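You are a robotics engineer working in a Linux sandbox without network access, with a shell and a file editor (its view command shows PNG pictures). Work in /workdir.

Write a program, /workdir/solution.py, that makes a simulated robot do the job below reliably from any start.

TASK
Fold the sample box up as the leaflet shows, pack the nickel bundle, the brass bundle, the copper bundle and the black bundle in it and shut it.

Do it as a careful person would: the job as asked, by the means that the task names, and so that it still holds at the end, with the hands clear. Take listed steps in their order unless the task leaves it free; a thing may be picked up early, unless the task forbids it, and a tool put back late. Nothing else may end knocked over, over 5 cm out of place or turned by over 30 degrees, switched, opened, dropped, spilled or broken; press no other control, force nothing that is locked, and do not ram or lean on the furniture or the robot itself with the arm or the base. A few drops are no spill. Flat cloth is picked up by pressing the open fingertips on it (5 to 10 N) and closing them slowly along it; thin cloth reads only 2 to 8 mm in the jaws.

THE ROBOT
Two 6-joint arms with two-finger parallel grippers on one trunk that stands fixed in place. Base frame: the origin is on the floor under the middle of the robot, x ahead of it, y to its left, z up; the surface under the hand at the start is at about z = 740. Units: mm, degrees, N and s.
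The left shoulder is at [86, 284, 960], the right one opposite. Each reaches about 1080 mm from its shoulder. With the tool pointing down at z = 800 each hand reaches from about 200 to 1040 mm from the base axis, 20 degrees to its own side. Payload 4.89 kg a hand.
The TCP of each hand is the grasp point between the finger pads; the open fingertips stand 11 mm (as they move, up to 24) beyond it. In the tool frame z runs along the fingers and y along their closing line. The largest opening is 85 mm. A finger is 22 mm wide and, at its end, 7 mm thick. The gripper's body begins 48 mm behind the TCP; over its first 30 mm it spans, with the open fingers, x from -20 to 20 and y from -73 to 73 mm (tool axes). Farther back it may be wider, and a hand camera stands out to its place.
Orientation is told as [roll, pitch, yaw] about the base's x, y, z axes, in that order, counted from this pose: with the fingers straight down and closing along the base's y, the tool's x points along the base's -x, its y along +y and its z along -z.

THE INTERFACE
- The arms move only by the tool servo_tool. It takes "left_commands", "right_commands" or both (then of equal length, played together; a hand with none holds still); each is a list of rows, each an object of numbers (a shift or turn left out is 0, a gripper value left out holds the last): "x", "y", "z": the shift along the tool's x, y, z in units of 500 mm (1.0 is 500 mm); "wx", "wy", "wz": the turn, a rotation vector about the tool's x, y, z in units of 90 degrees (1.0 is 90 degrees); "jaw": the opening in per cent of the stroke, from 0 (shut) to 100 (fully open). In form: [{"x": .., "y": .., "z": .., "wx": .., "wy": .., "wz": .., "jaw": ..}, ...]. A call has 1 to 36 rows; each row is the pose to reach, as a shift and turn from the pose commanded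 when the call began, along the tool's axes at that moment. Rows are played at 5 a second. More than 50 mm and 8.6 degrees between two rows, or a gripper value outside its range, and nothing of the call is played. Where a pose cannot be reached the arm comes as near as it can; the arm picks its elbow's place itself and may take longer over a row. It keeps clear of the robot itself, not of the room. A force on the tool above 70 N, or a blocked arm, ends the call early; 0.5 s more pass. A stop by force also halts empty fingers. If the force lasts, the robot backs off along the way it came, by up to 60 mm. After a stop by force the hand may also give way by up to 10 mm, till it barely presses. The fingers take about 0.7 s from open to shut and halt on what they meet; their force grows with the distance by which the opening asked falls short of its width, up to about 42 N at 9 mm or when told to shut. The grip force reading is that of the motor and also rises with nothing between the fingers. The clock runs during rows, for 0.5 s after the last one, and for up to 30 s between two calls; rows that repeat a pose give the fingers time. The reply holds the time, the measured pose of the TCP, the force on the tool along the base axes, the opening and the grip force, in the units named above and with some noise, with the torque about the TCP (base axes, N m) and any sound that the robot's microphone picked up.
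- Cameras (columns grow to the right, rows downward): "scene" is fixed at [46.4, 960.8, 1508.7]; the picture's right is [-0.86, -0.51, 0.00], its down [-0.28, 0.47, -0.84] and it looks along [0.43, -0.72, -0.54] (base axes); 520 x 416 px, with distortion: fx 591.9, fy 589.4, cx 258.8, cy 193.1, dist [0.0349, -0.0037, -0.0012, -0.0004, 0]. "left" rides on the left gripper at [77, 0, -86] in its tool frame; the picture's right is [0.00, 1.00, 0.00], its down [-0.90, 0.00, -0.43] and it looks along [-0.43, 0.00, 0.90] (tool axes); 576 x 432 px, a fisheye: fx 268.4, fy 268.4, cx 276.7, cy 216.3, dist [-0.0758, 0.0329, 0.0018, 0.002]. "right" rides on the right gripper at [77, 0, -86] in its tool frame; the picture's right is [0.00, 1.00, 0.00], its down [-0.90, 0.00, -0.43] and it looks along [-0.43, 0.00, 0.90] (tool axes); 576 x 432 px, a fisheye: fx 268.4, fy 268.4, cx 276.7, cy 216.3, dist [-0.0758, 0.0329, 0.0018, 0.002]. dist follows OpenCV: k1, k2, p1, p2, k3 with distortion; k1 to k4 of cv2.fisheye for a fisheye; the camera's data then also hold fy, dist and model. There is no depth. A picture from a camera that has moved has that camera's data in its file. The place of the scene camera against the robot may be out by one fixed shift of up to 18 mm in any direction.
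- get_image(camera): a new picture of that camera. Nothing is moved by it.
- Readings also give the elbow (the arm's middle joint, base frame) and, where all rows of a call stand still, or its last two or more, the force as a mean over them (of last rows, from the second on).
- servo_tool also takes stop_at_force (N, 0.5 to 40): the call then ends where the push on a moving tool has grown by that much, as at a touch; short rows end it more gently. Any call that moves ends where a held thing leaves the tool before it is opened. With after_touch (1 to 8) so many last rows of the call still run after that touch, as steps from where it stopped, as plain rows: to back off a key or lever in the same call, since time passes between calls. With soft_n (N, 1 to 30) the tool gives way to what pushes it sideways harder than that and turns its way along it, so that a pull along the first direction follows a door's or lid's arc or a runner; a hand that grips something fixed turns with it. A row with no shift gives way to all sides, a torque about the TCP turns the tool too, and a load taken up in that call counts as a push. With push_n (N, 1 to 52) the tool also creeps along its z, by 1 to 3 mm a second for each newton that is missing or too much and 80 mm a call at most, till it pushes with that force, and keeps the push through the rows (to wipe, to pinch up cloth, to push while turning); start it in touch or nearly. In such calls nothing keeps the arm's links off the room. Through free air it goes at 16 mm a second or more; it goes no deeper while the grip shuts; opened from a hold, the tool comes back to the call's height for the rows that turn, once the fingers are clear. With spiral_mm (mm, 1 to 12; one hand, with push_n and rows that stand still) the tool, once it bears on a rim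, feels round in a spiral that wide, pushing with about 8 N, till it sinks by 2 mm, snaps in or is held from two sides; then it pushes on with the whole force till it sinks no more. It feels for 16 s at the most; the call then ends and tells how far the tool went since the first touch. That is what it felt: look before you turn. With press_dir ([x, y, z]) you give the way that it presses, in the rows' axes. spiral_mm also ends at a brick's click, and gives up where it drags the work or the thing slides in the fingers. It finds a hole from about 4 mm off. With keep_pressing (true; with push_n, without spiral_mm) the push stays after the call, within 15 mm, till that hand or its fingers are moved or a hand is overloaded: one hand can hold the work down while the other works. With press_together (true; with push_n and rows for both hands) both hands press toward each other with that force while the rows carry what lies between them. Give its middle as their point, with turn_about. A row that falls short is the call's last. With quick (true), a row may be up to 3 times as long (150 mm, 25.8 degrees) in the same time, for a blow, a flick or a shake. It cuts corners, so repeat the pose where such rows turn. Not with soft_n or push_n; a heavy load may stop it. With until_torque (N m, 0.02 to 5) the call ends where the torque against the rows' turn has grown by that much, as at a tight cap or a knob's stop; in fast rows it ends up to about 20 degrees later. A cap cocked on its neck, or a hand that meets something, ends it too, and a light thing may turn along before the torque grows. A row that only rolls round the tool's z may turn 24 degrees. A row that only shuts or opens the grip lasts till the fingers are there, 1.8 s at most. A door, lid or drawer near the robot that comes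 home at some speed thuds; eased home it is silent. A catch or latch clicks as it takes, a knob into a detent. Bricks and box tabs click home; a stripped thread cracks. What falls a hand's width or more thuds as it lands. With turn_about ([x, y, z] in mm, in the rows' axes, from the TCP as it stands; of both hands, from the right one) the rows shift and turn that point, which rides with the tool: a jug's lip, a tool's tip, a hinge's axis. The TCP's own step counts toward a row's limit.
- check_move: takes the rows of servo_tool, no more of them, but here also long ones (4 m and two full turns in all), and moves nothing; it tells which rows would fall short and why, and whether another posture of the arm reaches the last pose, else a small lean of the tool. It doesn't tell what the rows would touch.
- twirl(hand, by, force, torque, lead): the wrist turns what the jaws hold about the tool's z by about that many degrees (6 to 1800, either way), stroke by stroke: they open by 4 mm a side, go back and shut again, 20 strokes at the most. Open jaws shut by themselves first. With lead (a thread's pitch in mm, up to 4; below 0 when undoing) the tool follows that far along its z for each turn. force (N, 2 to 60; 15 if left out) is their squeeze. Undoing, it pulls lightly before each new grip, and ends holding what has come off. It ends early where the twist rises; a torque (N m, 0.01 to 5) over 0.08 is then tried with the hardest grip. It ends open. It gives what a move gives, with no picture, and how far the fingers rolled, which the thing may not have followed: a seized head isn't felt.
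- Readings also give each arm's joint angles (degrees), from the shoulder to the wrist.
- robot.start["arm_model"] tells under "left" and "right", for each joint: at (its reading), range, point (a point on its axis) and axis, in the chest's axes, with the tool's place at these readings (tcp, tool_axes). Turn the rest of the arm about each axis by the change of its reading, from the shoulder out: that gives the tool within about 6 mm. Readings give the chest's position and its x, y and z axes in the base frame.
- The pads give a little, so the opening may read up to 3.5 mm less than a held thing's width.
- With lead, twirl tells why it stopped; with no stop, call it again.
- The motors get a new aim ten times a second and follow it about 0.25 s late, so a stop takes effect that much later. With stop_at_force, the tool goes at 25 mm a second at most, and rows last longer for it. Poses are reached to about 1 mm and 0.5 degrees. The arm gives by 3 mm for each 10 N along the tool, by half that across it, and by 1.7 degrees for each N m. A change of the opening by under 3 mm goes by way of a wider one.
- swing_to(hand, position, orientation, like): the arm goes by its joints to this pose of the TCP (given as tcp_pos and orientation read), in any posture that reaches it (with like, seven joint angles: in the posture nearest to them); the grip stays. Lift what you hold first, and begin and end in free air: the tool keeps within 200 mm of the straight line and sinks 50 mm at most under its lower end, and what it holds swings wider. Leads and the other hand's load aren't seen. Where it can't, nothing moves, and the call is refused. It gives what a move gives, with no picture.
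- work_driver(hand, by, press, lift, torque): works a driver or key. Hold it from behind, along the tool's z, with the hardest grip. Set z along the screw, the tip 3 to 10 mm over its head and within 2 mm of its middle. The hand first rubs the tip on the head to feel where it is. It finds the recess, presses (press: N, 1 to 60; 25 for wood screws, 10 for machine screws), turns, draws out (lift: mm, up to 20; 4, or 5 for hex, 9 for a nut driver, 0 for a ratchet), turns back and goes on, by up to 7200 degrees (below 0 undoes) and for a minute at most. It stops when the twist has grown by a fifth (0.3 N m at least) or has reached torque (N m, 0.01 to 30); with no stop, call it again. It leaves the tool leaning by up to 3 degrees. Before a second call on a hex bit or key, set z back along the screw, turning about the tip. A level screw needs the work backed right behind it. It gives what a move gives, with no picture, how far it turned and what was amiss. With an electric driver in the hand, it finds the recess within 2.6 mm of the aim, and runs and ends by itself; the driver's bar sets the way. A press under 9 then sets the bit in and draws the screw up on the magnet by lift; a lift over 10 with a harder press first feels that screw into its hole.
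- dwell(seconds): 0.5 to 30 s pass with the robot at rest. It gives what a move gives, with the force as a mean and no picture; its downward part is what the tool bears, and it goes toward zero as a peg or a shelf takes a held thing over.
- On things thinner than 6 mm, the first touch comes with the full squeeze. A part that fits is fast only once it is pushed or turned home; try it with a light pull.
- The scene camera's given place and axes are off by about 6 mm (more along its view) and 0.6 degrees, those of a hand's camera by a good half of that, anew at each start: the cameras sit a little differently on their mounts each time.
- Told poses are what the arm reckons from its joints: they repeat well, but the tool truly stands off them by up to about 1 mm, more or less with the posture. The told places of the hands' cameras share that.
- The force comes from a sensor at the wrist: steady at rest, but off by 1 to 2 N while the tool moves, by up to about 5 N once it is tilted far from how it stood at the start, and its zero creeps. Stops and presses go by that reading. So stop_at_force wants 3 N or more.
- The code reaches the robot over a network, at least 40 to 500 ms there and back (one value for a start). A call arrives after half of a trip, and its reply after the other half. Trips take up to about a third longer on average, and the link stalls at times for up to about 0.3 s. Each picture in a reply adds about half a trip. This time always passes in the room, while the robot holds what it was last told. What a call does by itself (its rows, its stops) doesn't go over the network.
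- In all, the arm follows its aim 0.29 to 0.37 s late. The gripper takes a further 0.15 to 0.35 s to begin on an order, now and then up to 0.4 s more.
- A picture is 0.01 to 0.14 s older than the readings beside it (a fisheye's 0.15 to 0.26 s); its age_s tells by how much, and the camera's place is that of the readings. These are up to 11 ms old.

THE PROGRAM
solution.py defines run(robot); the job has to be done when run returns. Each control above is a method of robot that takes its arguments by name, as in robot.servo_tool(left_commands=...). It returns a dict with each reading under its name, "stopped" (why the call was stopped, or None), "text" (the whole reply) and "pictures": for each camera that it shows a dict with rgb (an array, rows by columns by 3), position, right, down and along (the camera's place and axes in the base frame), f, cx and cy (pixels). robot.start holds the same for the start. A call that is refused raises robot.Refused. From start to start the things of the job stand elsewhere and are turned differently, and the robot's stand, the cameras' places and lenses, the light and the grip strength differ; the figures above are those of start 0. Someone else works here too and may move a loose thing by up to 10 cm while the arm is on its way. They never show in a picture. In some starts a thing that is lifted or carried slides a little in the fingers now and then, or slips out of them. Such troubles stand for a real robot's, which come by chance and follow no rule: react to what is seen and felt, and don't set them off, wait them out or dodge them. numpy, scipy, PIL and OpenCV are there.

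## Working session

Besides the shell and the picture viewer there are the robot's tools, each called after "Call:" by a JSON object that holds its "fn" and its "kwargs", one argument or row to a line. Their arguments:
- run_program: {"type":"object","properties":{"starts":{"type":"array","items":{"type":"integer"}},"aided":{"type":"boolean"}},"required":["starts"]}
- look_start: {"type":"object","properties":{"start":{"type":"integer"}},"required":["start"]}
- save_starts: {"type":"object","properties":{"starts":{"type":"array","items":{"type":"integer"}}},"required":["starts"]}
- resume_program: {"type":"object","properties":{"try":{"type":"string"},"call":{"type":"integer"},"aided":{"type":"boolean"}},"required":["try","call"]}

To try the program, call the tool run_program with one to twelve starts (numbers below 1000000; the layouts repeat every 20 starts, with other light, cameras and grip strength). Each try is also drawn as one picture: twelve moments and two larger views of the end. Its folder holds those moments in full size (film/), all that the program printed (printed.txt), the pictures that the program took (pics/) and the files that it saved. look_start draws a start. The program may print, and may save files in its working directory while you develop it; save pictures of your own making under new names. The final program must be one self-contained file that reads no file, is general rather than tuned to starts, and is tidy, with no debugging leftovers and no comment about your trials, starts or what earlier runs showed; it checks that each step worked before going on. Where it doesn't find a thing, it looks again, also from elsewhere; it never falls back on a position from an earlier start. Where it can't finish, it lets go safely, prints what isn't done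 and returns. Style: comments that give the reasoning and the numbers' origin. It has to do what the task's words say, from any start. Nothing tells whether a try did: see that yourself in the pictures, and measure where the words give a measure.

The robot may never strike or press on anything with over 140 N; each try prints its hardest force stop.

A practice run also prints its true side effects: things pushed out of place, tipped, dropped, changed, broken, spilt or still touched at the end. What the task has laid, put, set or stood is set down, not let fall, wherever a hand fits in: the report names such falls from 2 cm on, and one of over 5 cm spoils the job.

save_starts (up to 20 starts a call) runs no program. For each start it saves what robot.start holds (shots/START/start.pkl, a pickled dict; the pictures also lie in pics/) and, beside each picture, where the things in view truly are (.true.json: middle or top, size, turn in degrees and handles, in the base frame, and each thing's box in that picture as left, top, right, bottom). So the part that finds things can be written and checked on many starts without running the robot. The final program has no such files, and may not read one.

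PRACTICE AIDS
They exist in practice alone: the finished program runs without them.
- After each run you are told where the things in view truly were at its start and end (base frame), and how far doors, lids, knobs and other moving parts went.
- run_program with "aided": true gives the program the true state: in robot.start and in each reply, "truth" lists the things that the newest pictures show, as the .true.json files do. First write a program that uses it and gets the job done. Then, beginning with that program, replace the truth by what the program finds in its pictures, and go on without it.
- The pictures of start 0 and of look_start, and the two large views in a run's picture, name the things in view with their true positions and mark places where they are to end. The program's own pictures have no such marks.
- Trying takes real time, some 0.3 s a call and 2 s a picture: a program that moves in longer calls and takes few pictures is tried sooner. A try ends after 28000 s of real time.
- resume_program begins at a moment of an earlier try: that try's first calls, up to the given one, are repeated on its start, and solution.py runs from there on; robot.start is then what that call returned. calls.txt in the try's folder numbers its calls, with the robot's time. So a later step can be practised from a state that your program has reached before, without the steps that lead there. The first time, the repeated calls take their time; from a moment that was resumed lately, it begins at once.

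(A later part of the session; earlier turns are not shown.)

```bash
cd /workdir && W=215 ./P 042/76 19 100 | sed 's/nickel=.*//' | grep -v -E 'park|overview'
```

```text
== step 19 call 309 shut the lid  [0s/1]
#310 710s inspect:877  F(-85.8,-10.0,144.0) F(0,1,1) | FRW=89 WT=80 IW=99 BW=45 LID=10 FLAP=53 NBE=89 FS=88 FBE=88 FW=90 box=407,93,y173 
#311 710s inspect:878 LOOK |  
  fit 0.84 [409.3  93.3 263.3] err(-2.3,-0.5,0.3)
#312 715s shut_lid:1405  F(-35.1,-104.9,59.5) F(0,1,1) R(-44.8,235.2,83.8) F(5,-3,0) j75.6 | NS=89 NW=97 
#313 717s shut_lid:1406  F(-34.5,-80.1,15.6) F(1,0,1) |  
#314 725s shut_lid:1408  R(-45.4,90.7,106.1) F(5,-2,1) j75.6 | BW=83 LID=15 FBE=89 
#315 731s shut_lid:1408  R(-46.1,44.9,45.8) F(3,4,4) j76.7 | BW=91 LID=70 NBE=92 FBE=92 box=407,94,y173 
#316 733s shut_lid:1410  F(-34.8,-105.0,19.3) F(1,2,1) | NBE=93 box=407,95,y173 
#317 758s _tuck:1554 dwell | box=407,96,y173 copper=354,104,752 black=393,99,752 
#318 760s shut_lid:1417  R(-45.5,45.3,51.3) F(2,-2,1) j75.3 | BW=90 LID=62 NBE=90 FBE=90 STOP row 4 (right hand): the held thing left the tool
#319 761s shut_lid:1417  R(-45.2,50.2,66.1) F(4,-3,0) j75.3 | BW=85 LID=55 NBE=89 FBE=89 
#320 764s shut_lid:1418  R(-44.6,233.6,85.3) F(5,-3,0) j75.3 | BW=51 LID=40 FBE=88 
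!! HITCH test
#321 767s withdraw:953  F(-34.4,-105.2,199.9) F(0,1,1) |  
#322 769s withdraw:952  R(-44.8,236.2,87.4) F(6,-4,1) j85.3 |  
#323 771s withdraw:953  R(-44.7,236.7,199.6) F(5,-2,1) j85.3 |  
  fit 0.51 [401.   98.8 263.1] err(6.3,-2.0,0.1)
  fit 0.81 [408.2  97.5 263.5] err(-1.0,-1.6,0.5)
  fit 0.61 [409.   97.3 263.4] err(-1.8,-1.5,0.4)
  fit 0.57 [408.5  97.3 263.5] err(-1.3,-1.5,0.5)
  bundles  black err[ 0.2 -1.7  0.8] nickel err[-103.    10.4    0.4] brass err[ 1.5 -1.5  1.4]
#328 789s inspect:877  F(-86.0,-9.7,143.8) F(-0,1,0) |  
#329 789s inspect:878 LOOK |  
  fit 0.64 [407.1  96.4 263.6] err(-0.1,-0.4,0.6)
  fit 0.92 [409.1  96.9 263.7] err(-2.0,-1.1,0.7)
  fit 0.62 [406.8  95.7 263.7] err(0.2,0.3,0.7)
  fit 0.68 [408.1  99.  263.8] err(-0.8,-3.1,0.8)
#330 796s shut_lid:1405  F(-34.4,-104.8,60.0) F(-0,1,1) R(-43.6,191.5,57.5) F(3,-2,0) j74.8 |  
#331 798s shut_lid:1406  F(-34.6,-80.4,15.9) F(-0,1,2) |  
#332 806s shut_lid:1408  R(-46.2,42.6,44.8) F(4,-2,2) j75.3 | BW=91 LID=70 NBE=90 FBE=90 
#333 808s shut_lid:1410  F(-34.3,-105.9,19.9) F(1,1,1) | LID=69 
#334 810s tuck_flap:1430  F(-0.1,-101.1,56.4) F(1,0,1) |  
#335 813s tuck_flap:1434  F(0.1,-66.9,46.9) F(1,-3,0) R(-46.3,44.3,48.4) F(4,0,6) j75.6 | FRW=90 BW=88 LID=68 FLAP=94 FBE=89 
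#336 815s tuck_flap:1435  R(-45.8,41.7,38.3) F(2,-0,6) j75.6 | FRW=89 BW=87 LID=82 FLAP=100 NBE=89 box=407,96,y174 
#337 818s tuck_flap:1437  F(0.4,-74.4,46.8) F(-0,2,1) R(-45.8,41.6,32.6) F(3,-0,4) j75.3 | LID=87 FLAP=91 
#338 821s tuck_flap:1439  F(0.6,-130.7,96.1) F(-0,2,0) |  
#339 823s shut_lid:1412  R(-45.9,40.5,23.0) F(3,-2,7) j75.6 | FRW=90 WT=79 IW=100 BW=88 LID=94 FLAP=85 NBE=90 FS=90 FBE=90 
#340 831s shut_lid:1414 dwell | LID=95 FLAP=84 NBE=89 FBE=89 
#341 833s shut_lid:1417  R(-45.8,48.6,42.7) F(3,-2,2) j74.8 | BW=87 
#342 836s shut_lid:1418  R(-45.4,191.0,59.5) F(3,-2,0) j74.8 |  
#343 840s stand_back:941  F(-0.4,-279.7,219.7) F(-0,1,0) | NS=90 
#344 843s inspect:877  R(-86.4,190.3,144.2) F(-0,-0,1) |  
#345 843s inspect:878 LOOK |  
  fit 0.61 [406.8  94.  263.4] err(-0.1,2.1,-0.6)
  fit 0.50 [409.8 108.6 263.2] err(-1.3,-12.8,-0.8)
  fit 0.49 [411.1 106.5 263.1] err(-2.8,-10.9,-0.9)
  fit 0.99 [407.9  96.  263.4] err(-0.9,-0.1,-0.6)
  bend lid 90.0 true 94.8
== step 20 call 345 take the hands away  [843s/264]
```

```bash
cd /workdir; ls; wc -l src/*.py; cat mk
```

```text
L
M
P
S
__pycache__
cal030.pkl
cam.py
cand.pkl
cand.py
dev
e1.py
e2.py
e3.py
e4.py
e5.py
e6.py
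ed.py
fake.py
fake2.py
geo.py
lay.py
mk
moved.py
pics
plan.py
plan2.py
runs
shots
solution.py
src
src_033
src_037
src_039
start0
t1.py
t10.py
t11.pkl
t11.py
t12.py
t13.py
t14.py
t15.py
t16.py
t17.py
t18.py
t19.py
t2.py
t20.py
t21.py
t22.py
t23.py
t3.py
t4.py
t5.py
t6.py
t7.py
t8.py
t9.py
tab.py
vt.py
  121 src/a_model.py
  348 src/b_vision.py
  200 src/c_rig.py
   49 src/d_plan.py
  732 src/e_job.py
    6 src/x_abort.py
    7 src/x_badguide.py
    9 src/x_reach.py
   99 src/z_dev.py
 1571 total
#!/bin/bash
# mk [final] | mk [-r RUN/START STEP] [-u UNTIL] [extra.py]
cd /workdir/src; R=None; U=99
if [ "$1" = final ]; then cat [a-e]_*.py > ../solution.py; exit; fi
if [ "$1" = -r ]; then d=/workdir/runs/${2%/*}_start${2#*/}; R="('$d/state.pkl',$3)"; echo $d; python -c "import pickle;print('call',pickle.load(open('$d/state.pkl','rb'))[$3][0])"; shift 3; fi
if [ "$1" = -u ]; then U=$2; shift 2; fi
(cat [a-e]_*.py; echo "RESUME=$R; UNTIL=$U"; cat z_dev.py "$@") > ../solution.py; python -m pyflakes ../solution.py 2>/dev/null; python -m py_compile ../solution.py
```

```bash
cd /workdir; cat src/a_model.py src/c_rig.py
```

```text
"""Fold the sample box, pack the four bundles in it and shut it.

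Lengths are in mm, angles in degrees, forces in N. Most places are given in the box's own frame:
its origin is on the table under the middle of the base, Y runs toward the lid, X across toward the
robot, Z up. The "front" hand is the one at the front wall's end, the "rear" hand the one at the lid's.
"""
import contextlib
import copy
import re

import cv2
import numpy as np
from scipy.optimize import least_squares, linear_sum_assignment
from scipy.spatial.transform import Rotation

UP = np.array([0.0, 0.0, 1.0])
TABLE = 740.0                       # height of the work surface
SIDE = {"left": 1, "right": -1}     # the sign of y on each arm's side


class Hitch(Exception):
    """Something is not as this try at a step expects: look again and begin the step anew."""


def unit(v):
    v = np.asarray(v, float)
    return v / np.linalg.norm(v, axis=-1, keepdims=True)


def spoke(angle):
    return np.array([np.cos(np.radians(angle)), np.sin(np.radians(angle))])


def turn(axis, angle):
    return cv2.Rodrigues(unit(axis) * np.radians(angle))[0]


def wrap(angle):
    return (angle + 180) % 360 - 180


# ---------------------------------------------------------------------------------------------------
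# The box: fourteen stiff panels joined by creases, measured on pictures of the flat blank
# ---------------------------------------------------------------------------------------------------
CARD = 3.0  # thickness; the creases turn about lines half-way up


def both_halves(half):
    return half + [(-x, y) for x, y in half[::-1]]


# name: (the panel that it hangs on, a point of the crease, the way out from the crease, outline)
PANELS = {
    "base": (None, (0, 0), (0, 1), both_halves([(76.5, -69), (76.5, 69)])),
    "front wall": ("base", (0, -69), (0, -1), both_halves([(77.5, -69), (77.5, -112)])),
    "wall top": ("front wall", (0, -112), (0, -1), both_halves([(73, -112), (73, -119)])),
    "inner wall": ("wall top", (0, -119), (0, -1),
                   both_halves([(73.5, -119), (71, -160), (58, -160), (58, -163), (26, -163), (26, -160)])),
    "back wall": ("base", (0, 69), (0, 1), both_halves([(77, 69), (77, 112)])),
    "lid": ("back wall", (0, 112), (0, 1), both_halves([(72, 112), (72, 240)])),
    "flap": ("lid", (0, 240), (0, 1), both_halves([(67.5, 240), (55.5, 276)])),
}
FLANKS = {"near": 1, "far": -1}
for flank, sign in FLANKS.items():
    for part, parent, (hinge_x, hinge_y), (out_x, out_y), outline in (
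            ("side", "base", (76.5, 0), (1, 0), [(76.5, -66), (120, -66), (120, 66), (76.5, 66)]),
            ("front ear", flank + " side", (0, -66), (0, -1),
             [(79.5, -66), (79.5, -121), (107.5, -121), (118, -100), (118, -66)]),
            ("back ear", flank + " side", (0, 66), (0, 1),
             [(79.5, 66), (79.5, 117), (108, 117), (118, 97), (118, 66)]),
            ("wing", "lid", (72, 0), (1, 0), [(72, 120), (93.5, 129.5), (107.5, 160), (107.5, 222), (72, 234)])):
        PANELS[f"{flank} {part}"] = (parent, (sign * hinge_x, hinge_y), (sign * out_x, out_y),
                                     [(sign * x, y) for x, y in outline])


class Box:
    """Where the box lies (x, y and the heading of its Y) and how far each crease is bent."""

    def __init__(self, place):
        self.place = np.array(place, float)
        self.handed = -1 if spoke(self.place[2])[1] > 0 else 1  # mirrors X so that it points at the robot
        self.bend = dict.fromkeys(PANELS, 0.0)

    def changed(self, place=None, bend=()):
        other = copy.copy(self)
        other.place = np.array(self.place if place is None else place, float)
        other.bend = {**self.bend, **dict(bend)}
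        return other

    def axes(self):
        c, s = spoke(self.place[2])
        return np.array([[self.handed * s, -self.handed * c, 0], [c, s, 0], UP])

    def vector(self, v):
        return np.asarray(v, float) @ self.axes()

    def point(self, p):
        return self.vector(p) + [self.place[0], self.place[1], TABLE]

    def local(self, p):
        return (np.asarray(p, float) - self.point((0, 0, 0))) @ self.axes().T

    def holds(self, spots):
        """Whether these (x, y) lie within the tray."""
        return np.all(abs((spots - self.place[:2]) @ self.axes()[:2, :2].T) < (68, 57), axis=-1)

    def moves(self):
        """For each panel, the rotation and the shift that take it from the flat blank to where it is."""
        moves = {None: (np.eye(3), np.zeros(3))}
        for name, (parent, hinge, out, _) in PANELS.items():
            own, hinge = turn((out[1], -out[0], 0), self.bend[name]), np.array([*hinge, CARD / 2])
            rotation, shift = moves[parent]
            moves[name] = rotation @ own, rotation @ (hinge - own @ hinge) + shift
        return [moves[name] for name in PANELS]

    def faces(self):
        """The corners of both faces of each panel, in the base frame."""
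        return [self.point(np.c_[outline, np.full(len(outline), z)] @ rotation.T + shift)
                for (*_, outline), (rotation, shift) in zip(PANELS.values(), self.moves()) for z in (0, CARD)]


# ---------------------------------------------------------------------------------------------------
# Moving. A pose is (TCP, tool axes as columns, opening in mm or None to leave the fingers as they are).
# ---------------------------------------------------------------------------------------------------
STROKE = 85.0
REACH = 850.0                   # of a wrist from its arm's axis, with the fingertips up to 250 mm over the table
STIFFNESS = 2.8                 # N for each mm by which an arm is held off its aim
LEVEL = np.diag([-1.0, 1.0, -1.0])  # the tool's axes at orientation [0, 0, 0]


def tool(fingers, camera):
    """Tool axes from the way the fingers point and the side that the camera is on."""
    z = unit(fingers)
    x = unit(np.asarray(camera, float) - z * (z @ np.asarray(camera, float)))
    return np.column_stack([x, np.cross(z, x), z])


def tip_pose(tip, axes, opening=0.0):
    """The pose that puts the middle between the fingertips here.

    The fingers swing on 57.5 mm links, so the tips stand 23.5 mm beyond the TCP shut and 11 mm open.
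    """
    reach = SHUT - 57.2 + np.sqrt(57.5 ** 2 - (opening / 2 - 5.5) ** 2)
    return np.asarray(tip, float) - axes[:, 2] * reach, axes, opening


def camera_pose(eye, camera, tilt):
    """The pose that puts the camera here, on that side of the hand, with the fingers tilted toward it."""
    axes = tool(-UP + np.tan(np.radians(tilt)) * unit(camera), camera)
    return np.asarray(eye, float) - axes @ LENS, axes, 0.0


def shifted(pose, by):
    return (pose[0] + by, *pose[1:])


def line(start, end, step):
    """Rows from one pose to the next, `step` mm and at most 8 degrees apart."""
    twist = Rotation.from_matrix(start[1].T @ end[1]).as_rotvec()
    count = int(max(np.linalg.norm(end[0] - start[0]) / step, np.degrees(np.linalg.norm(twist)) / 8)) + 1
    return [(start[0] + (end[0] - start[0]) * t, start[1] @ Rotation.from_rotvec(twist * t).as_matrix(), end[2])
            for t in np.arange(1, count + 1) / count]


def from_shoulder(hand, point):
    """A point as (ahead, inward) from the upright axis that the arm stands on, at x = 60, y = +-420."""
    return np.stack([point[..., 0] - 60, 420 - SIDE[hand] * point[..., 1]], -1)


def within_reach(hand, pose):
    """Draw a pose toward the arm's axis till the wrist, 242 mm behind the TCP, is no farther out than it can go."""
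    out = from_shoulder(hand, pose[0] - 242 * pose[1][:, 2])
    ahead, inward = unit(out) * max(0, np.linalg.norm(out) - REACH)
    return shifted(pose, [-ahead, SIDE[hand] * inward, 0])


def last_joint(hand, pose):
    """How far the last joint is turned at a pose. The wrist lies 134 mm inward of the arm's plane."""
    position, axes = pose[:2]
    ahead, inward = from_shoulder(hand, position - 242 * axes[:, 2])
    pan = np.degrees(np.arctan2(inward, ahead) - np.arcsin(134 / max(np.hypot(ahead, inward), 200)))
    zero = np.cross([*spoke(90 - SIDE[hand] * pan), 0], axes[:, 2])  # where the tool's x points at a reading of 0
    return np.degrees(np.arctan2(zero @ axes[:, 1], zero @ axes[:, 0]))


def within_roll(hand, pose):
    """Roll the tool just enough to keep the last joint 15 degrees short of its ends, at +-175."""
    angle = last_joint(hand, pose)
    return pose[0], pose[1] @ turn(UP, angle - np.clip(angle, -160, 160)), pose[2]


def tilt_and_heading(hand, pose):
    """Split the tool's axes into a tilt and a heading that the last joint reaches without wrapping round."""
    fingers = pose[1][:, 2]
    tilt = np.cross(-UP, fingers) / np.sinc(np.arccos(min(1.0, -fingers[2])) / np.pi)
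    level = Rotation.from_rotvec(-tilt).as_matrix() @ pose[1] @ LEVEL
    joint = last_joint(hand, pose)
    return tilt, joint + wrap(np.degrees(np.arctan2(level[1, 0], level[0, 0])) - joint)


class Rig:
    """The robot, driven by poses in the base frame."""

    def __init__(self, robot):
        self.robot, self.reading, self.clicks = robot, robot.start, 0
        self.aim = {hand: self.pose(hand) for hand in SIDE}
        self.jaw = dict.fromkeys(SIDE, np.inf)  # the opening last asked for, while the fingers are still held to it
        self.corrections = {hand: np.zeros(6) for hand in SIDE}

    def call(self, control, **arguments):
        try:
            self.reading = getattr(self.robot, control)(**arguments)
        except self.robot.Refused as refusal:
            raise Hitch(f"a move was refused ({refusal})") from refusal
        self.clicks += sum(text.count("click") for text in self.reading["text"].split("\n") if text.startswith("heard"))

    def pose(self, hand):
        axes = Rotation.from_euler("xyz", self.reading[hand + "_orientation"], degrees=True).as_matrix() @ LEVEL
        return np.array(self.reading[hand + "_tcp_pos"], float), axes, None

    def tip(self, hand):
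        position, axes, _ = self.pose(hand)
        return position - tip_pose((0, 0, 0), axes, self.opening(hand))[0]

    def force(self, hand):
        return np.array(self.reading[hand + "_contact_force"], float)

    def opening(self, hand):
        return float(np.clip(self.reading[hand + "_opening"], 0, STROKE))

    def row(self, hand, pose):
        position, axes, _ = self.aim[hand]
        shift = axes.T @ (pose[0] - position) / 500
        twist = Rotation.from_matrix(axes.T @ pose[1]).as_rotvec() / (np.pi / 2)
        row = dict(zip(("x", "y", "z", "wx", "wy", "wz"), map(float, (*shift, *twist))))
        if pose[2] is not None and abs(pose[2] - self.jaw[hand]) > 0.5:
            self.jaw[hand] = pose[2]
            row["jaw"] = float(np.clip(pose[2] / STROKE * 100, 0, 100))
        return row

    def play(self, paths, carrying=False, **options):
        """Play rows for one hand or both. Returns True if they ended at a touch that was asked for."""
        while True:
            count = max(map(len, paths.values()))
            if count == 0:
                return False
            paths = {hand: path + path[-1:] * (count - len(path)) for hand, path in paths.items()}
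            self.call("servo_tool", **options, **{hand + "_commands": [self.row(hand, pose) for pose in path[:36]]
                                                  for hand, path in paths.items()})
            why = self.reading["stopped"]
            for hand, path in paths.items():
                self.aim[hand] = self.pose(hand) if why else (*path[:36][-1][:2], None)
                if "out of reach" in self.reading["text"] and np.linalg.norm(self.pose(hand)[0] - self.aim[hand][0]) > 8:
                    raise Hitch(f"the {hand} hand cannot reach where it has to go")
            if not why:
                paths = {hand: path[36:] for hand, path in paths.items()}
                continue
            # A stop halts the fingers. Those within 3 mm of their aim are not asked again, or they would open wide first.
            self.jaw.update({hand: np.inf for hand in SIDE if abs(self.jaw[hand] - self.opening(hand)) >= 3})
            if "as much as was asked" in why:
                return True
            if carrying or "left the tool" not in why:
                raise Hitch(why)
            # Open fingers that stop pressing on card are taken for a lost load: go on from that row.
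            row = min(int(re.search(r"row (\d+)", why).group(1)), count) - 1
            paths = {hand: line(self.aim[hand], path[row], 10) + path[row + 1:] for hand, path in paths.items()}
            for idle in SIDE.keys() - paths:  # that stop also takes the push off a hand that has no rows
                aim, self.aim[idle] = self.aim[idle], self.pose(idle)
                if np.linalg.norm(aim[0] - self.aim[idle][0]) > 2.5:
                    paths[idle] = line(self.aim[idle], aim, 10)

    def move(self, hand, *poses, step=25, **options):
        rows, last = [], self.aim[hand]
        for pose in poses:
            rows += line(last, pose, step)
            last = pose
        return self.play({hand: rows}, **options)

    def grip(self, hand, opening):
        self.play({hand: [(*self.aim[hand][:2], opening)]})

    def wait(self, seconds):
        self.call("dwell", seconds=seconds)

    def route(self, hand, goal, height, detour):
        """Rows through free air: up till the tips are `height` over the table, across, and down to the goal.

        The way across bulges by `detour` toward the arm's own side, to pass the other hand.
        """
        def raised(pose):
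            return within_reach(hand, shifted(pose, UP * max(0.0, TABLE + height - (pose[0] + SHUT * pose[1][:, 2])[2])))

        start, end = raised(self.aim[hand]), raised(goal)
        (tilt, heading), (end_tilt, end_heading) = tilt_and_heading(hand, start), tilt_and_heading(hand, end)
        degrees = np.hypot(end_heading - heading, np.degrees(np.linalg.norm(end_tilt - tilt)))
        count = int(max((np.linalg.norm(end[0] - start[0]) + 2 * detour) / 44, degrees / 7.8)) + 1
        stops = [start] + [
            (start[0] + (end[0] - start[0]) * t + [0, SIDE[hand] * detour * np.sin(np.pi * t), 0],
             Rotation.from_rotvec(tilt + (end_tilt - tilt) * t).as_matrix()
             @ turn(UP, heading + (end_heading - heading) * t) @ LEVEL, goal[2])
            for t in np.arange(1, count + 1) / count] + [goal]
        rows, last = [], self.aim[hand]
        for pose in stops:
            if not rows or pose is not goal or np.any(goal[0] != end[0]):
                rows += line(last, pose, 48)
            last = pose
        return rows

    def travel(self, goals, height=110, detour=0, **options):
        """Take hands through free air to their goals."""
        self.play({hand: self.route(hand, goal, height, detour) for hand, goal in goals.items()}, **options)
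        for hand in goals:
            # A touch or a press leaves the arm's own aim slightly off ours; in free air the reading tells it.
            if np.linalg.norm(self.pose(hand)[0] - self.aim[hand][0]) > 1.3:
                self.aim[hand] = self.pose(hand)

    def look(self, hand):
        picture = self.robot.get_image(camera=hand)["pictures"][hand]
        return View(picture, hand, {h: self.pose(h) for h in SIDE}, self.opening(hand), self.corrections[hand])
```

```bash
cd /workdir; cat src/b_vision.py src/d_plan.py
```

```text
# ---------------------------------------------------------------------------------------------------
# Seeing
# ---------------------------------------------------------------------------------------------------
LENS = np.array([77.0, 0.0, -86.0])  # a hand camera's place in the tool frame
SHUT = 23.5                          # how far the shut fingertips stand beyond the TCP


def gripper_covers(p, opening):
    """Whether points (tool frame) lie within the gripper's outline, with 5 mm to spare.

    From the fingertips back it widens by 0.65 mm a side for each mm, up to the body's 73 mm.
    """
    behind = SHUT + 5 - p[..., 2]
    return (behind > 0) & (abs(p[..., 1]) < np.minimum(opening / 2 + 12 + 0.65 * behind, 80))


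# Corners of a hull round a whole hand, from the fingertips by the body and the camera to the wrist (tool frame).
HAND_HULL = np.array([(x, y * sign, z) for xs, y, z in (((-14, 14), 12, 27), ((-22, 22), 75, -45), ((-40, 105), 40, -85),
                                                        ((-55, 55), 55, -290)) for x in xs for sign in (-1, 1)])


class View:
    """One picture of a hand camera, with the camera's place put right by its calibration."""

    def __init__(self, picture, hand, poses, opening, correction):
        self.picture, self.hand, self.tool, self.opening = picture, hand, poses[hand][1], opening
        self.other_hand = next(at + HAND_HULL @ axes.T for name, (at, axes, _) in poses.items() if name != hand)
        self.mount(correction)

    def mount(self, correction):
        """The correction is a shift (mm) and a turn (degrees) in the camera's own axes."""
        told = np.array([self.picture[k] for k in ("right", "down", "along")], float)
        self.eye = np.asarray(self.picture["position"], float) + correction[:3] @ told
        self.axes = Rotation.from_rotvec(np.radians(correction[3:])).as_matrix() @ told

    def flatten(self, grid, height=0.0):
        """The picture laid on a level plane, and where it shows the scene, not a hand or the lens's rim."""
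        rays = grid.points(height) - self.eye
        x, y, z = np.moveaxis(rays @ self.axes.T, -1, 0)
        r = np.hypot(x, y) + 1e-9
        angle = np.arctan2(r, z)
        scale = angle * (1 + sum(k * angle ** (2 * i + 2) for i, k in enumerate(self.picture["dist"]))) / r
        u = (self.picture["cx"] + self.picture["f"] * x * scale).astype(np.float32)
        v = (self.picture["cy"] + self.picture["fy"] * y * scale).astype(np.float32)
        rgb = np.asarray(self.picture["rgb"], np.float32)
        seen = (angle < 1.04) & (u > 1) & (u < rgb.shape[1] - 2) & (v > 1) & (v < rgb.shape[0] - 2)
        own = rays @ self.tool
        for face in (20, -11):  # the planes of the gripper's face toward the camera and of the fingers' far one
            steps = (face - LENS[0]) / np.minimum(own[..., :1], -1e-6)
            seen &= ~gripper_covers(LENS + own * steps, self.opening)
        seen &= grid.draw([cv2.convexHull(np.float32(self.cast(self.other_hand, height)))[:, 0]]) == 0
        return cv2.remap(rgb, u, v, cv2.INTER_LINEAR), seen

    def cast(self, points, height=0.0):
        """Where the lines of sight through these points meet a level plane."""
        rays = points - self.eye
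        return (self.eye + rays * (TABLE + height - self.eye[2]) / np.minimum(rays[..., 2:], -1))[..., :2]


class Grid:
    """A square raster on the table, centred on a point."""

    def __init__(self, middle, half, cell):
        self.cell, self.size = cell, 2 * int(half / cell) + 1
        self.corner = np.asarray(middle[:2], float) - cell * (self.size // 2)

    def points(self, height):
        x, y = np.meshgrid(*(start + self.cell * np.arange(self.size) for start in self.corner))
        return np.stack([x, y, np.full(x.shape, TABLE + height)], -1)

    def read(self, image, xy):
        at = ((xy - self.corner) / self.cell).astype(np.float32).reshape(len(xy), -1, 2)
        values = cv2.remap(np.asarray(image, np.float32), at[..., 0], at[..., 1], cv2.INTER_LINEAR)
        return values.reshape(xy.shape[:-1] + image.shape[2:])

    def draw(self, polygons):
        mask = np.zeros((self.size, self.size), np.uint8)
        for polygon in polygons:
            cv2.fillPoly(mask, [np.round((polygon - self.corner) / self.cell * 8).astype(np.int32)], 1, shift=3)
        return mask.astype(np.float32)


def warmth(rgb):
    """log(red / blue): about 0.5 higher on the tan card than on the grey table, in light and in shade."""
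    return np.log((rgb[..., 0] + 6) / (rgb[..., 2] + 6))


def silhouette(view, box, grid):
    return grid.draw(map(view.cast, box.faces()))


def search_box(view, box, within, headings):
    """The coarse place of the box: where its silhouette is most warm inside and cool just outside."""
    cell, half = 4.0, 340
    scene, small = Grid(box.place, half + within, cell), Grid(box.place, half, cell)
    rgb, seen = view.flatten(scene)
    warm = warmth(rgb)
    # Clipping keeps things that are far warmer than card (brass, a yellow cloth) from counting for more.
    cool = np.percentile(warm[seen], 25)
    warm = np.where(seen, np.clip(warm - cool, 0.1, 0.45), 0.27).astype(np.float32) - 0.27
    best = (-np.inf, None)
    for heading in headings:
        mask = silhouette(view, box.changed([*box.place[:2], heading]), small)
        rim = mask - cv2.GaussianBlur(mask, (0, 0), 12 / cell)
        scores = cv2.matchTemplate(warm, rim, cv2.TM_CCORR) / abs(rim).sum()
        _, score, _, at = cv2.minMaxLoc(scores)
        if score > best[0]:
            best = score, [*(box.place[:2] + cell * (np.array(at) - len(scores) // 2)), heading]
    return best[1]


def rim_samples():
    """Points 5 mm apart on the flat blank's rims, as (panel's number, point, way along the rim, way out)."""
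    for number, (*_, outline) in enumerate(PANELS.values()):
        corners = np.c_[outline, np.full(len(outline), CARD / 2)]
        for a, b in zip(corners, np.roll(corners, -1, 0)):
            along, out = unit(b - a), np.cross(unit(b - a), UP)
            for distance in np.arange(4, np.linalg.norm(b - a) - 3.9, 5):
                yield number, a + along * distance, along, out * np.sign(out @ (a - corners.mean(0)))


class Edges:
    """The card's outline in one view, found by looking across the model's silhouette."""

    SAMPLES = [np.array(column) for column in zip(*rim_samples())]

    def __init__(self, view, box, span):
        self.view, self.samples = view, self.SAMPLES
        grid = Grid(box.point((0, 55, 0)), 300, 1.0)
        rgb, seen = view.flatten(grid)
        # Of the two edges of a 3 mm rim, the one that bounds the card depends on where the eye is.
        points, along, outward, normal = self.placed(box)
        face = -np.sign(np.sum((view.eye - points) * normal, 1) * np.sum((view.eye - points) * outward, 1))
        self.samples = [self.samples[0], self.samples[1] + np.outer(face, UP) * CARD / 2, *self.samples[2:]]
        points = self.placed(box)[0]
        spot = view.cast(points)
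        normal = unit(view.cast(points + along) - spot) @ [[0, 1], [-1, 0]]
        normal *= np.sign(np.sum(normal * (view.cast(points + outward) - spot), 1))[:, None]
        steps = np.arange(-span - 4, span + 4.1, 0.5)
        line = spot[:, None] + normal[:, None] * steps[:, None]
        mask = grid.read(silhouette(view, box, grid), line)
        usable = ((mask[:, steps > 2.4].max(1) < 0.5) & (mask[:, (steps < -2) & (steps > -6)].min(1) > 0.5)
                  & (grid.read(seen, line).min(1) > 0.9))
        # Red minus blue mixes linearly in a blurred edge, so its steepest fall is the edge's place.
        profile = grid.read(rgb, line)
        fall = -np.gradient(cv2.GaussianBlur(profile[..., 0] - profile[..., 2], (9, 1), 1.5), axis=1)
        peak, rows = fall[:, 8:-8].argmax(1) + 8, np.arange(len(points))
        before, at, after = (fall[rows, peak + k] for k in (-1, 0, 1))
        offset = steps[peak] + 0.5 * np.clip((after - before) / (2 * (2 * at - before - after) + 1e-9), -1, 1)
        found = usable & (warmth(profile[rows, peak - 7]) - warmth(profile[rows, peak + 7]) > 0.2)
        hits = np.c_[spot + normal * offset[:, None], np.full(len(spot), TABLE)]
        self.expected = usable.sum()
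        self.samples = [column[found] for column in self.samples]
        self.rays = unit(hits[found] - view.eye) @ view.axes.T  # camera frame, so a calibration can move them

    def placed(self, box):
        """The samples on this box, in the base frame: points, ways along and out, and their panels' normals."""
        numbers, *vectors = self.samples
        rotation, shift = (np.array(part)[numbers] for part in zip(*box.moves()))
        points, along, out = (np.einsum("nij,nj->ni", rotation, v) for v in vectors)
        return box.point(points + shift), box.vector(along), box.vector(out), box.vector(rotation[:, :, 2])

    def misses(self, box):
        """By how many mm each line of sight passes its edge of the model."""
        points, along, *_ = self.placed(box)
        return np.sum((points - self.view.eye) * unit(np.cross(along, self.rays @ self.view.axes)), 1)


def fit_box(views, box, correction=None):
    """Refine the box's place on its edges; given their camera's `correction`, refine that in place too.

    Flat panels are exactly flat, bent ones only known to some degrees, so their bends give way in the fit.
    Returns the box and the share of the expected edge points that lie within 1.5 mm of the model.
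    """
    bent = [name for name in PANELS if box.bend[name]]
    start = np.r_[box.place, [box.bend[name] for name in bent]]

    def model(values):
        for view in views if correction is not None else ():
            view.mount(values[-6:])
        return box.changed(values[:3], zip(bent, values[3:]))

    def misses(values):
        trial = model(values)
        return np.concatenate([e.misses(trial) for e in edges])

    def costs(values):
        # Far misses are other edges and count for little. Weak pulls keep the box near how it was, and the
        # camera near its told mount (4 mm, 0.4 degrees).
        pulls = (values - np.r_[start, np.zeros(6)]) * ([0.05] * 3 + [0.5] * len(bent) + [0.15] * 3 + [1.5] * 3)
        miss = misses(values)
        return np.r_[np.sign(miss) * tolerance * np.sqrt(np.log1p((miss / tolerance) ** 2)), pulls]

    values = np.r_[start, np.zeros(6) if correction is None else correction]
    for span, tolerance in ((12, 2.0), (6, 1.0), (3, 0.6)):
        edges = [Edges(view, model(values), span) for view in views]
        values = least_squares(costs, values, max_nfev=15).x
    share = np.sum(abs(misses(values)) < 1.5) / max(40, sum(e.expected for e in edges))
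    if correction is not None:
        correction[:] = values[-6:]
    return box.changed(values[:3]), share


def follow_box(view, guesses):
    """The best fit from several guesses at the box. If none fits well, it is searched for up to 130 mm round them."""
    def searched(guess):
        for within, spread, step in ((130, 44, 4), (20, 6, 2)):
            guess = guess.changed(search_box(view, guess, within, guess.place[2] + np.arange(-spread, spread + 1, step)))
        return guess

    fits = [fit_box([view], guess) for guess in guesses]
    if max(share for _, share in fits) < 0.7:
        fits += [fit_box([view], searched(guess)) for guess in guesses]
    return max(fits, key=lambda fit: fit[1])


def measure_bend(view, box, name, angles):
    """The bend of one crease at which the model's silhouette covers most card and least table."""
    grid = Grid(box.point((0, 55, 0)), 330, 1.5)
    rgb, seen = view.flatten(grid)
    warm = warmth(rgb)
    round_about = cv2.dilate(silhouette(view, box, grid), np.ones((41, 41))) > silhouette(view, box, grid)
    vote = np.clip((warm - np.percentile(warm[seen & round_about], 35) - 0.25) / 0.12, -1, 1) * seen
    scores = np.array([np.sum(vote * silhouette(view, box.changed(bend={name: a}), grid)) for a in angles])
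    # Where the panel hides in front of other card, a run of angles scores alike: take its middle.
    return float(np.median(np.asarray(angles)[scores >= scores.max() - 8]))


BUNDLES = ("nickel", "brass", "copper", "black")
BUNDLE = np.array([86.0, 17.0, 18.0])  # length, width, height; a white band 34 mm long goes round the middle


def gap_to_bundle(spots, place):
    """How far these points of the table lie outside a bundle; negative inside it."""
    beyond = abs((spots - place[:2]) @ np.column_stack([spoke(place[2]), spoke(place[2] + 90)])) - BUNDLE[:2] / 2
    return np.linalg.norm(np.maximum(beyond, 0), axis=-1) + np.minimum(beyond.max(-1), 0)


def bundle_zones(grid, tone, poses):
    """Mean tones of 5 x 3 zones laid on each (x, y, heading): the band, the ends and the table round them."""
    spread = np.array([(a, b) for a in (-1, -0.4, 0.4, 1) for b in (-1, 0, 1)])
    zones = np.array([[a, b] + spread * [length, 6.5 if b == 0 else 4]
                      for a, length in ((-51, 4), (-33, 8), (0, 15), (33, 8), (51, 4)) for b in (-17, 0, 17)])
    along, across = spoke(poses[:, 2]).T[:, None, None], spoke(poses[:, 2] + 90).T[:, None, None]
    points = poses[:, None, None, :2] + along * zones[..., :1] + across * zones[..., 1:]
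    return grid.read(tone, points).mean(2).reshape(-1, 5, 3, 3)


def bundle_contrast(zones):
    """Is greatest at the pose where the zones' borders lie on the bundle's."""
    white, ends = zones.min(-1), zones[:, 1:4:2, 1]
    band = 2 * white[:, 2, 1] - white[:, 2, ::2].mean(1) - white[:, 1:4:2, 1].mean(1)
    flanks = abs(zones[:, 1:4:2, ::2] - ends[:, :, None]).max(-1).reshape(-1, 4)
    return 0.4 * band + np.sort(flanks, axis=1)[:, :3].mean(1) + 0.3 * abs(zones[:, ::4, 1] - ends).max(-1).mean(1)


def bundle_likeness(zones):
    """How much one pose's zones look like each of the four bundles, from 0 to 1.

    The limits lie a little under the least that pictures of the bundles show: a band is 0.4 or more lighter
    (in log units) than the table and 0.3 than what is beside it, and 0.7 lighter than any end but nickel's.
    """
    around = np.vstack([zones[:, 0], zones[:, 2], zones[::4, 1]])
    unlike = np.sort(abs(around - around[:, None]).max(-1), axis=1)
    commonest = unlike[:, :6].sum(1).argmin()
    tones = zones - around[commonest]  # against the table
    band, beside, ends = tones[2, 1].min(), tones[2, ::2].min(1), tones[1:4:2, 1]
    over_ends = np.clip((band - ends.min(1).max() - 0.4) / 0.4, 0, 1)
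    # A light strip, such as the leaflet's border, passes for nickel unless one asks that it ends. The other
    # metals are so striking that one side of their band may lie against something white.
    apart = band - np.array([max(*beside, *tones[::4, 1].min(1))] + 3 * [min(beside.max(), beside.min() + 0.35)])
    evidence = np.clip([(band - 0.15) / 0.25, (1.1 - abs(ends[0] - ends[1]).max()) / 0.6], 0, 1).prod()
    evidence *= np.clip((apart - 0.15) / 0.25, 0, 1) * [1, over_ends, over_ends, over_ends]
    # Plain table has to lie round it: in 10 of the 12 zones for nickel, which can be as grey as that, else in 7.
    evidence *= np.clip([(0.3 - unlike[commonest, :count].mean()) / 0.17 for count in (10, 7, 7, 7)], 0, 1)
    # The metals by their ends' tone: red over green, green over blue, lightness.
    red, green, blue = ends.mean(0)
    looks = np.array([red - green, green - blue, np.clip(green, -0.35, 0.15)])
    misfit = (looks - [[0.03, 0.08, 0.15], [0.2, 0.85, 0.1], [0.52, 0.45, 0], [0, 0, -0.35]]) * [2.5, 1.3, 2]
    return evidence * np.exp(-np.sum(misfit ** 2, axis=1))


def bundle_tones(view, grid, floor):
    """Log tones on the plane at half a bundle's height, where its picture is centred on it from wherever it is seen."""
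    rgb, seen = view.flatten(grid, floor + BUNDLE[2] / 2)
    return np.log(cv2.GaussianBlur(rgb, (0, 0), 1) + 12), cv2.erode(np.uint8(seen), np.ones((15, 15))) > 0


def fit_bundle(grid, tone, spot):
    """The (x, y, heading) that a bundle with its band near this spot would have, and its zones."""
    nearby = np.stack(np.meshgrid(np.arange(-8, 9, 2), np.arange(-8, 9, 2), np.arange(0, 180, 5)), -1).reshape(-1, 3)
    poses = nearby + [*spot, 0]
    pose = poses[bundle_contrast(bundle_zones(grid, tone, poses)).argmax()]
    # A glint on a metal end can outshine the band, so the true middle may lie further along.
    poses = pose + np.outer(np.arange(-36, 37, 3), [*spoke(pose[2]), 0])
    poses = nearby + poses[bundle_contrast(bundle_zones(grid, tone, poses)).argmax()] * [1, 1, 0]
    zones = bundle_zones(grid, tone, poses)
    contrast = bundle_contrast(zones)
    best = contrast.argmax()
    poses[:, 2] = poses[best, 2] + wrap(2 * (poses[:, 2] - poses[best, 2])) / 2
    return np.average(poses, axis=0, weights=np.maximum(contrast - contrast[best] + 0.06, 0)), zones[best]


def white_bands(view, middle, radius):
    """A bundle fitted to each light patch of a band's size near a point."""
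    grid = Grid(middle, radius + 70, 1.5)
    tone, seen = bundle_tones(view, grid, 0)
    points, white = grid.points(0)[..., :2], tone.min(-1)
    blobs = cv2.GaussianBlur(white, (0, 0), 5) - cv2.GaussianBlur(white, (0, 0), 14)
    peaks = seen & (blobs > 0.04) & (blobs == cv2.dilate(blobs, np.ones((13, 13))))
    return [fit_bundle(grid, tone, spot) for spot in points[peaks & (np.linalg.norm(points - middle[:2], axis=-1) < radius)]]


def find_bundles(views, middle, radius):
    """The bundles on the table near a point, as {name: (x, y, heading)}. The view from most nearly above counts most."""
    found = [(place, bundle_likeness(zones) * unit(view.eye - [*place[:2], TABLE])[2])
             for view in views for place, zones in white_bands(view, middle, radius)]
    places, gains = [], []
    for place, gain in sorted(found, key=lambda f: -f[1].max()):
        if all(np.linalg.norm(place[:2] - other[:2]) > 14 for other in places):
            places.append(place)
            gains.append(gain)
    gains = np.reshape(gains, (-1, len(BUNDLES)))
    return {BUNDLES[b]: places[p] for p, b in zip(*linear_sum_assignment(-gains)) if gains[p, b] > 0.3}


def bundles_in_tray(view, box):
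    """The (x, y, heading) of the bundles in the tray.

    In light and in the walls' shade, a band is less warm than the card, and over twice as light in blue as what is
    beside it. Bands may touch, so a bundle is fitted to every cool spot, and the clearest fits that lie apart are kept.
    """
    grid = Grid(box.place, 160, 1.5)
    tone, seen = bundle_tones(view, grid, CARD)
    points, cool = grid.points(0)[..., :2], cv2.GaussianBlur(tone[..., 2] - tone[..., 0], (0, 0), 3)
    inside, fits, places = box.holds(points), [], []
    left, floor = seen & inside & (cool > np.median(cool[inside]) + 0.17), np.median(tone[inside], 0)
    while left.any():
        spot = points[left][cool[left].argmax()]
        fits.append(fit_bundle(grid, tone, spot))
        left &= np.linalg.norm(points - spot, axis=-1) > 12
    for place, zones in sorted(fits, key=lambda fit: -bundle_contrast(fit[1][None])[0]):
        if all(gap_to_bundle(place[:2], other) > 3 for other in places):
            place, zones = fit_bundle(grid, tone, place[:2])
            if box.holds(place[:2]) and zones[2, 1, 2] - np.percentile(zones[:, ::2, 2], 30) > 0.72:
                places.append(place)
                tone[gap_to_bundle(points, place) < 3] = floor  # or its bright ends would turn a dull neighbour's fit
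    return places
# ---------------------------------------------------------------------------------------------------
# Choosing where the blank should lie
# ---------------------------------------------------------------------------------------------------
def patch(x_from, x_to, y_from, y_to):
    """The rim of a rectangle, as points about 8 mm apart."""
    return rim([(x_from, y_from), (x_to, y_from), (x_to, y_to), (x_from, y_to)])


def rim(outline):
    outline = np.asarray(outline, float)
    return np.vstack([np.linspace(a, b, int(np.linalg.norm(b - a) / 8) + 2)
                      for a, b in zip(outline, np.roll(outline, -1, 0))])


# What the two halves of the folding need, in the box's frame: the patches of table that card or a finger
# covers (a finger takes 29 mm beyond the edge that it lifts), and where each arm's wrist has to go.
TRAY_NEEDS = {"room": np.vstack([patch(-149, -76, -14, 44), patch(-125, 120, -128, 128), patch(-72, 72, -163, -69),
                                 patch(-14, 14, -189, -160)]),
              "front": [(0, -170), (115, -105), (38, -230), (38, -296)], "rear": [(145, 30), (115, 105), (0, 162)]}
LID_NEEDS = {"room": np.vstack([patch(-137, -72, 168, 214), patch(-122, 108, 100, 225), patch(-60, 60, 240, 276),
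                                patch(-14, 14, 276, 305), patch(-100, 80, -72, 100)]),
             "front": [(0, -130)], "rear": [(126, 200), (83, 250), (60, 264), (0, 295), (-40, 350), (-40, 410), (-40, 475)]}


def spare_reach(box, hand, wrists):
    """A wrist meets the trunk nearer than x = 180, and its own arm's base within 280 mm of that arm's axis."""
    wrists = box.point(np.c_[wrists, np.zeros(len(wrists))])
    return min(wrists[:, 0].min() - 180, np.linalg.norm(from_shoulder(hand, wrists), axis=1).min() - 280)


def spare_room(box, bundles, room):
    """The least gap between these points of the table and a bundle."""
    spots = box.point(np.c_[room, np.zeros(len(room))])[:, :2]
    return min((gap_to_bundle(spots, place).min() for place in bundles.values()), default=99)


def choose_place(box, bundles, needs, hands):
    """The nearest place at which no bundle is in the fingers' way and both arms reach all that they must."""
    def cost(move):
        there, halfway = box.changed(box.place + move), box.changed(box.place + move / 2)
        reach = min(spare_reach(there, hand, needs[role]) for role, hand in hands.items())
        return (np.hypot(*move[:2]) / 20 + abs(move[2]) / 14 + 1.5 * np.any(move) + max(0, 18 - reach) ** 2 / 16
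                + max(0, 18 - spare_room(there, bundles, needs["room"])) ** 2 / 16
                + max(0, min(4, now) - spare_room(halfway, bundles, needs["room"])) ** 2 / 12)

    # The blank may already overhang the table's near edge, so it comes 24 mm nearer at the most.
    now = spare_room(box, bundles, needs["room"])
    moves = np.stack(np.meshgrid(np.arange(-24, 49, 12), np.arange(-84, 85, 14), np.arange(-32, 33, 4)), -1)
    return box.place + min(moves.reshape(-1, 3), key=cost)
```

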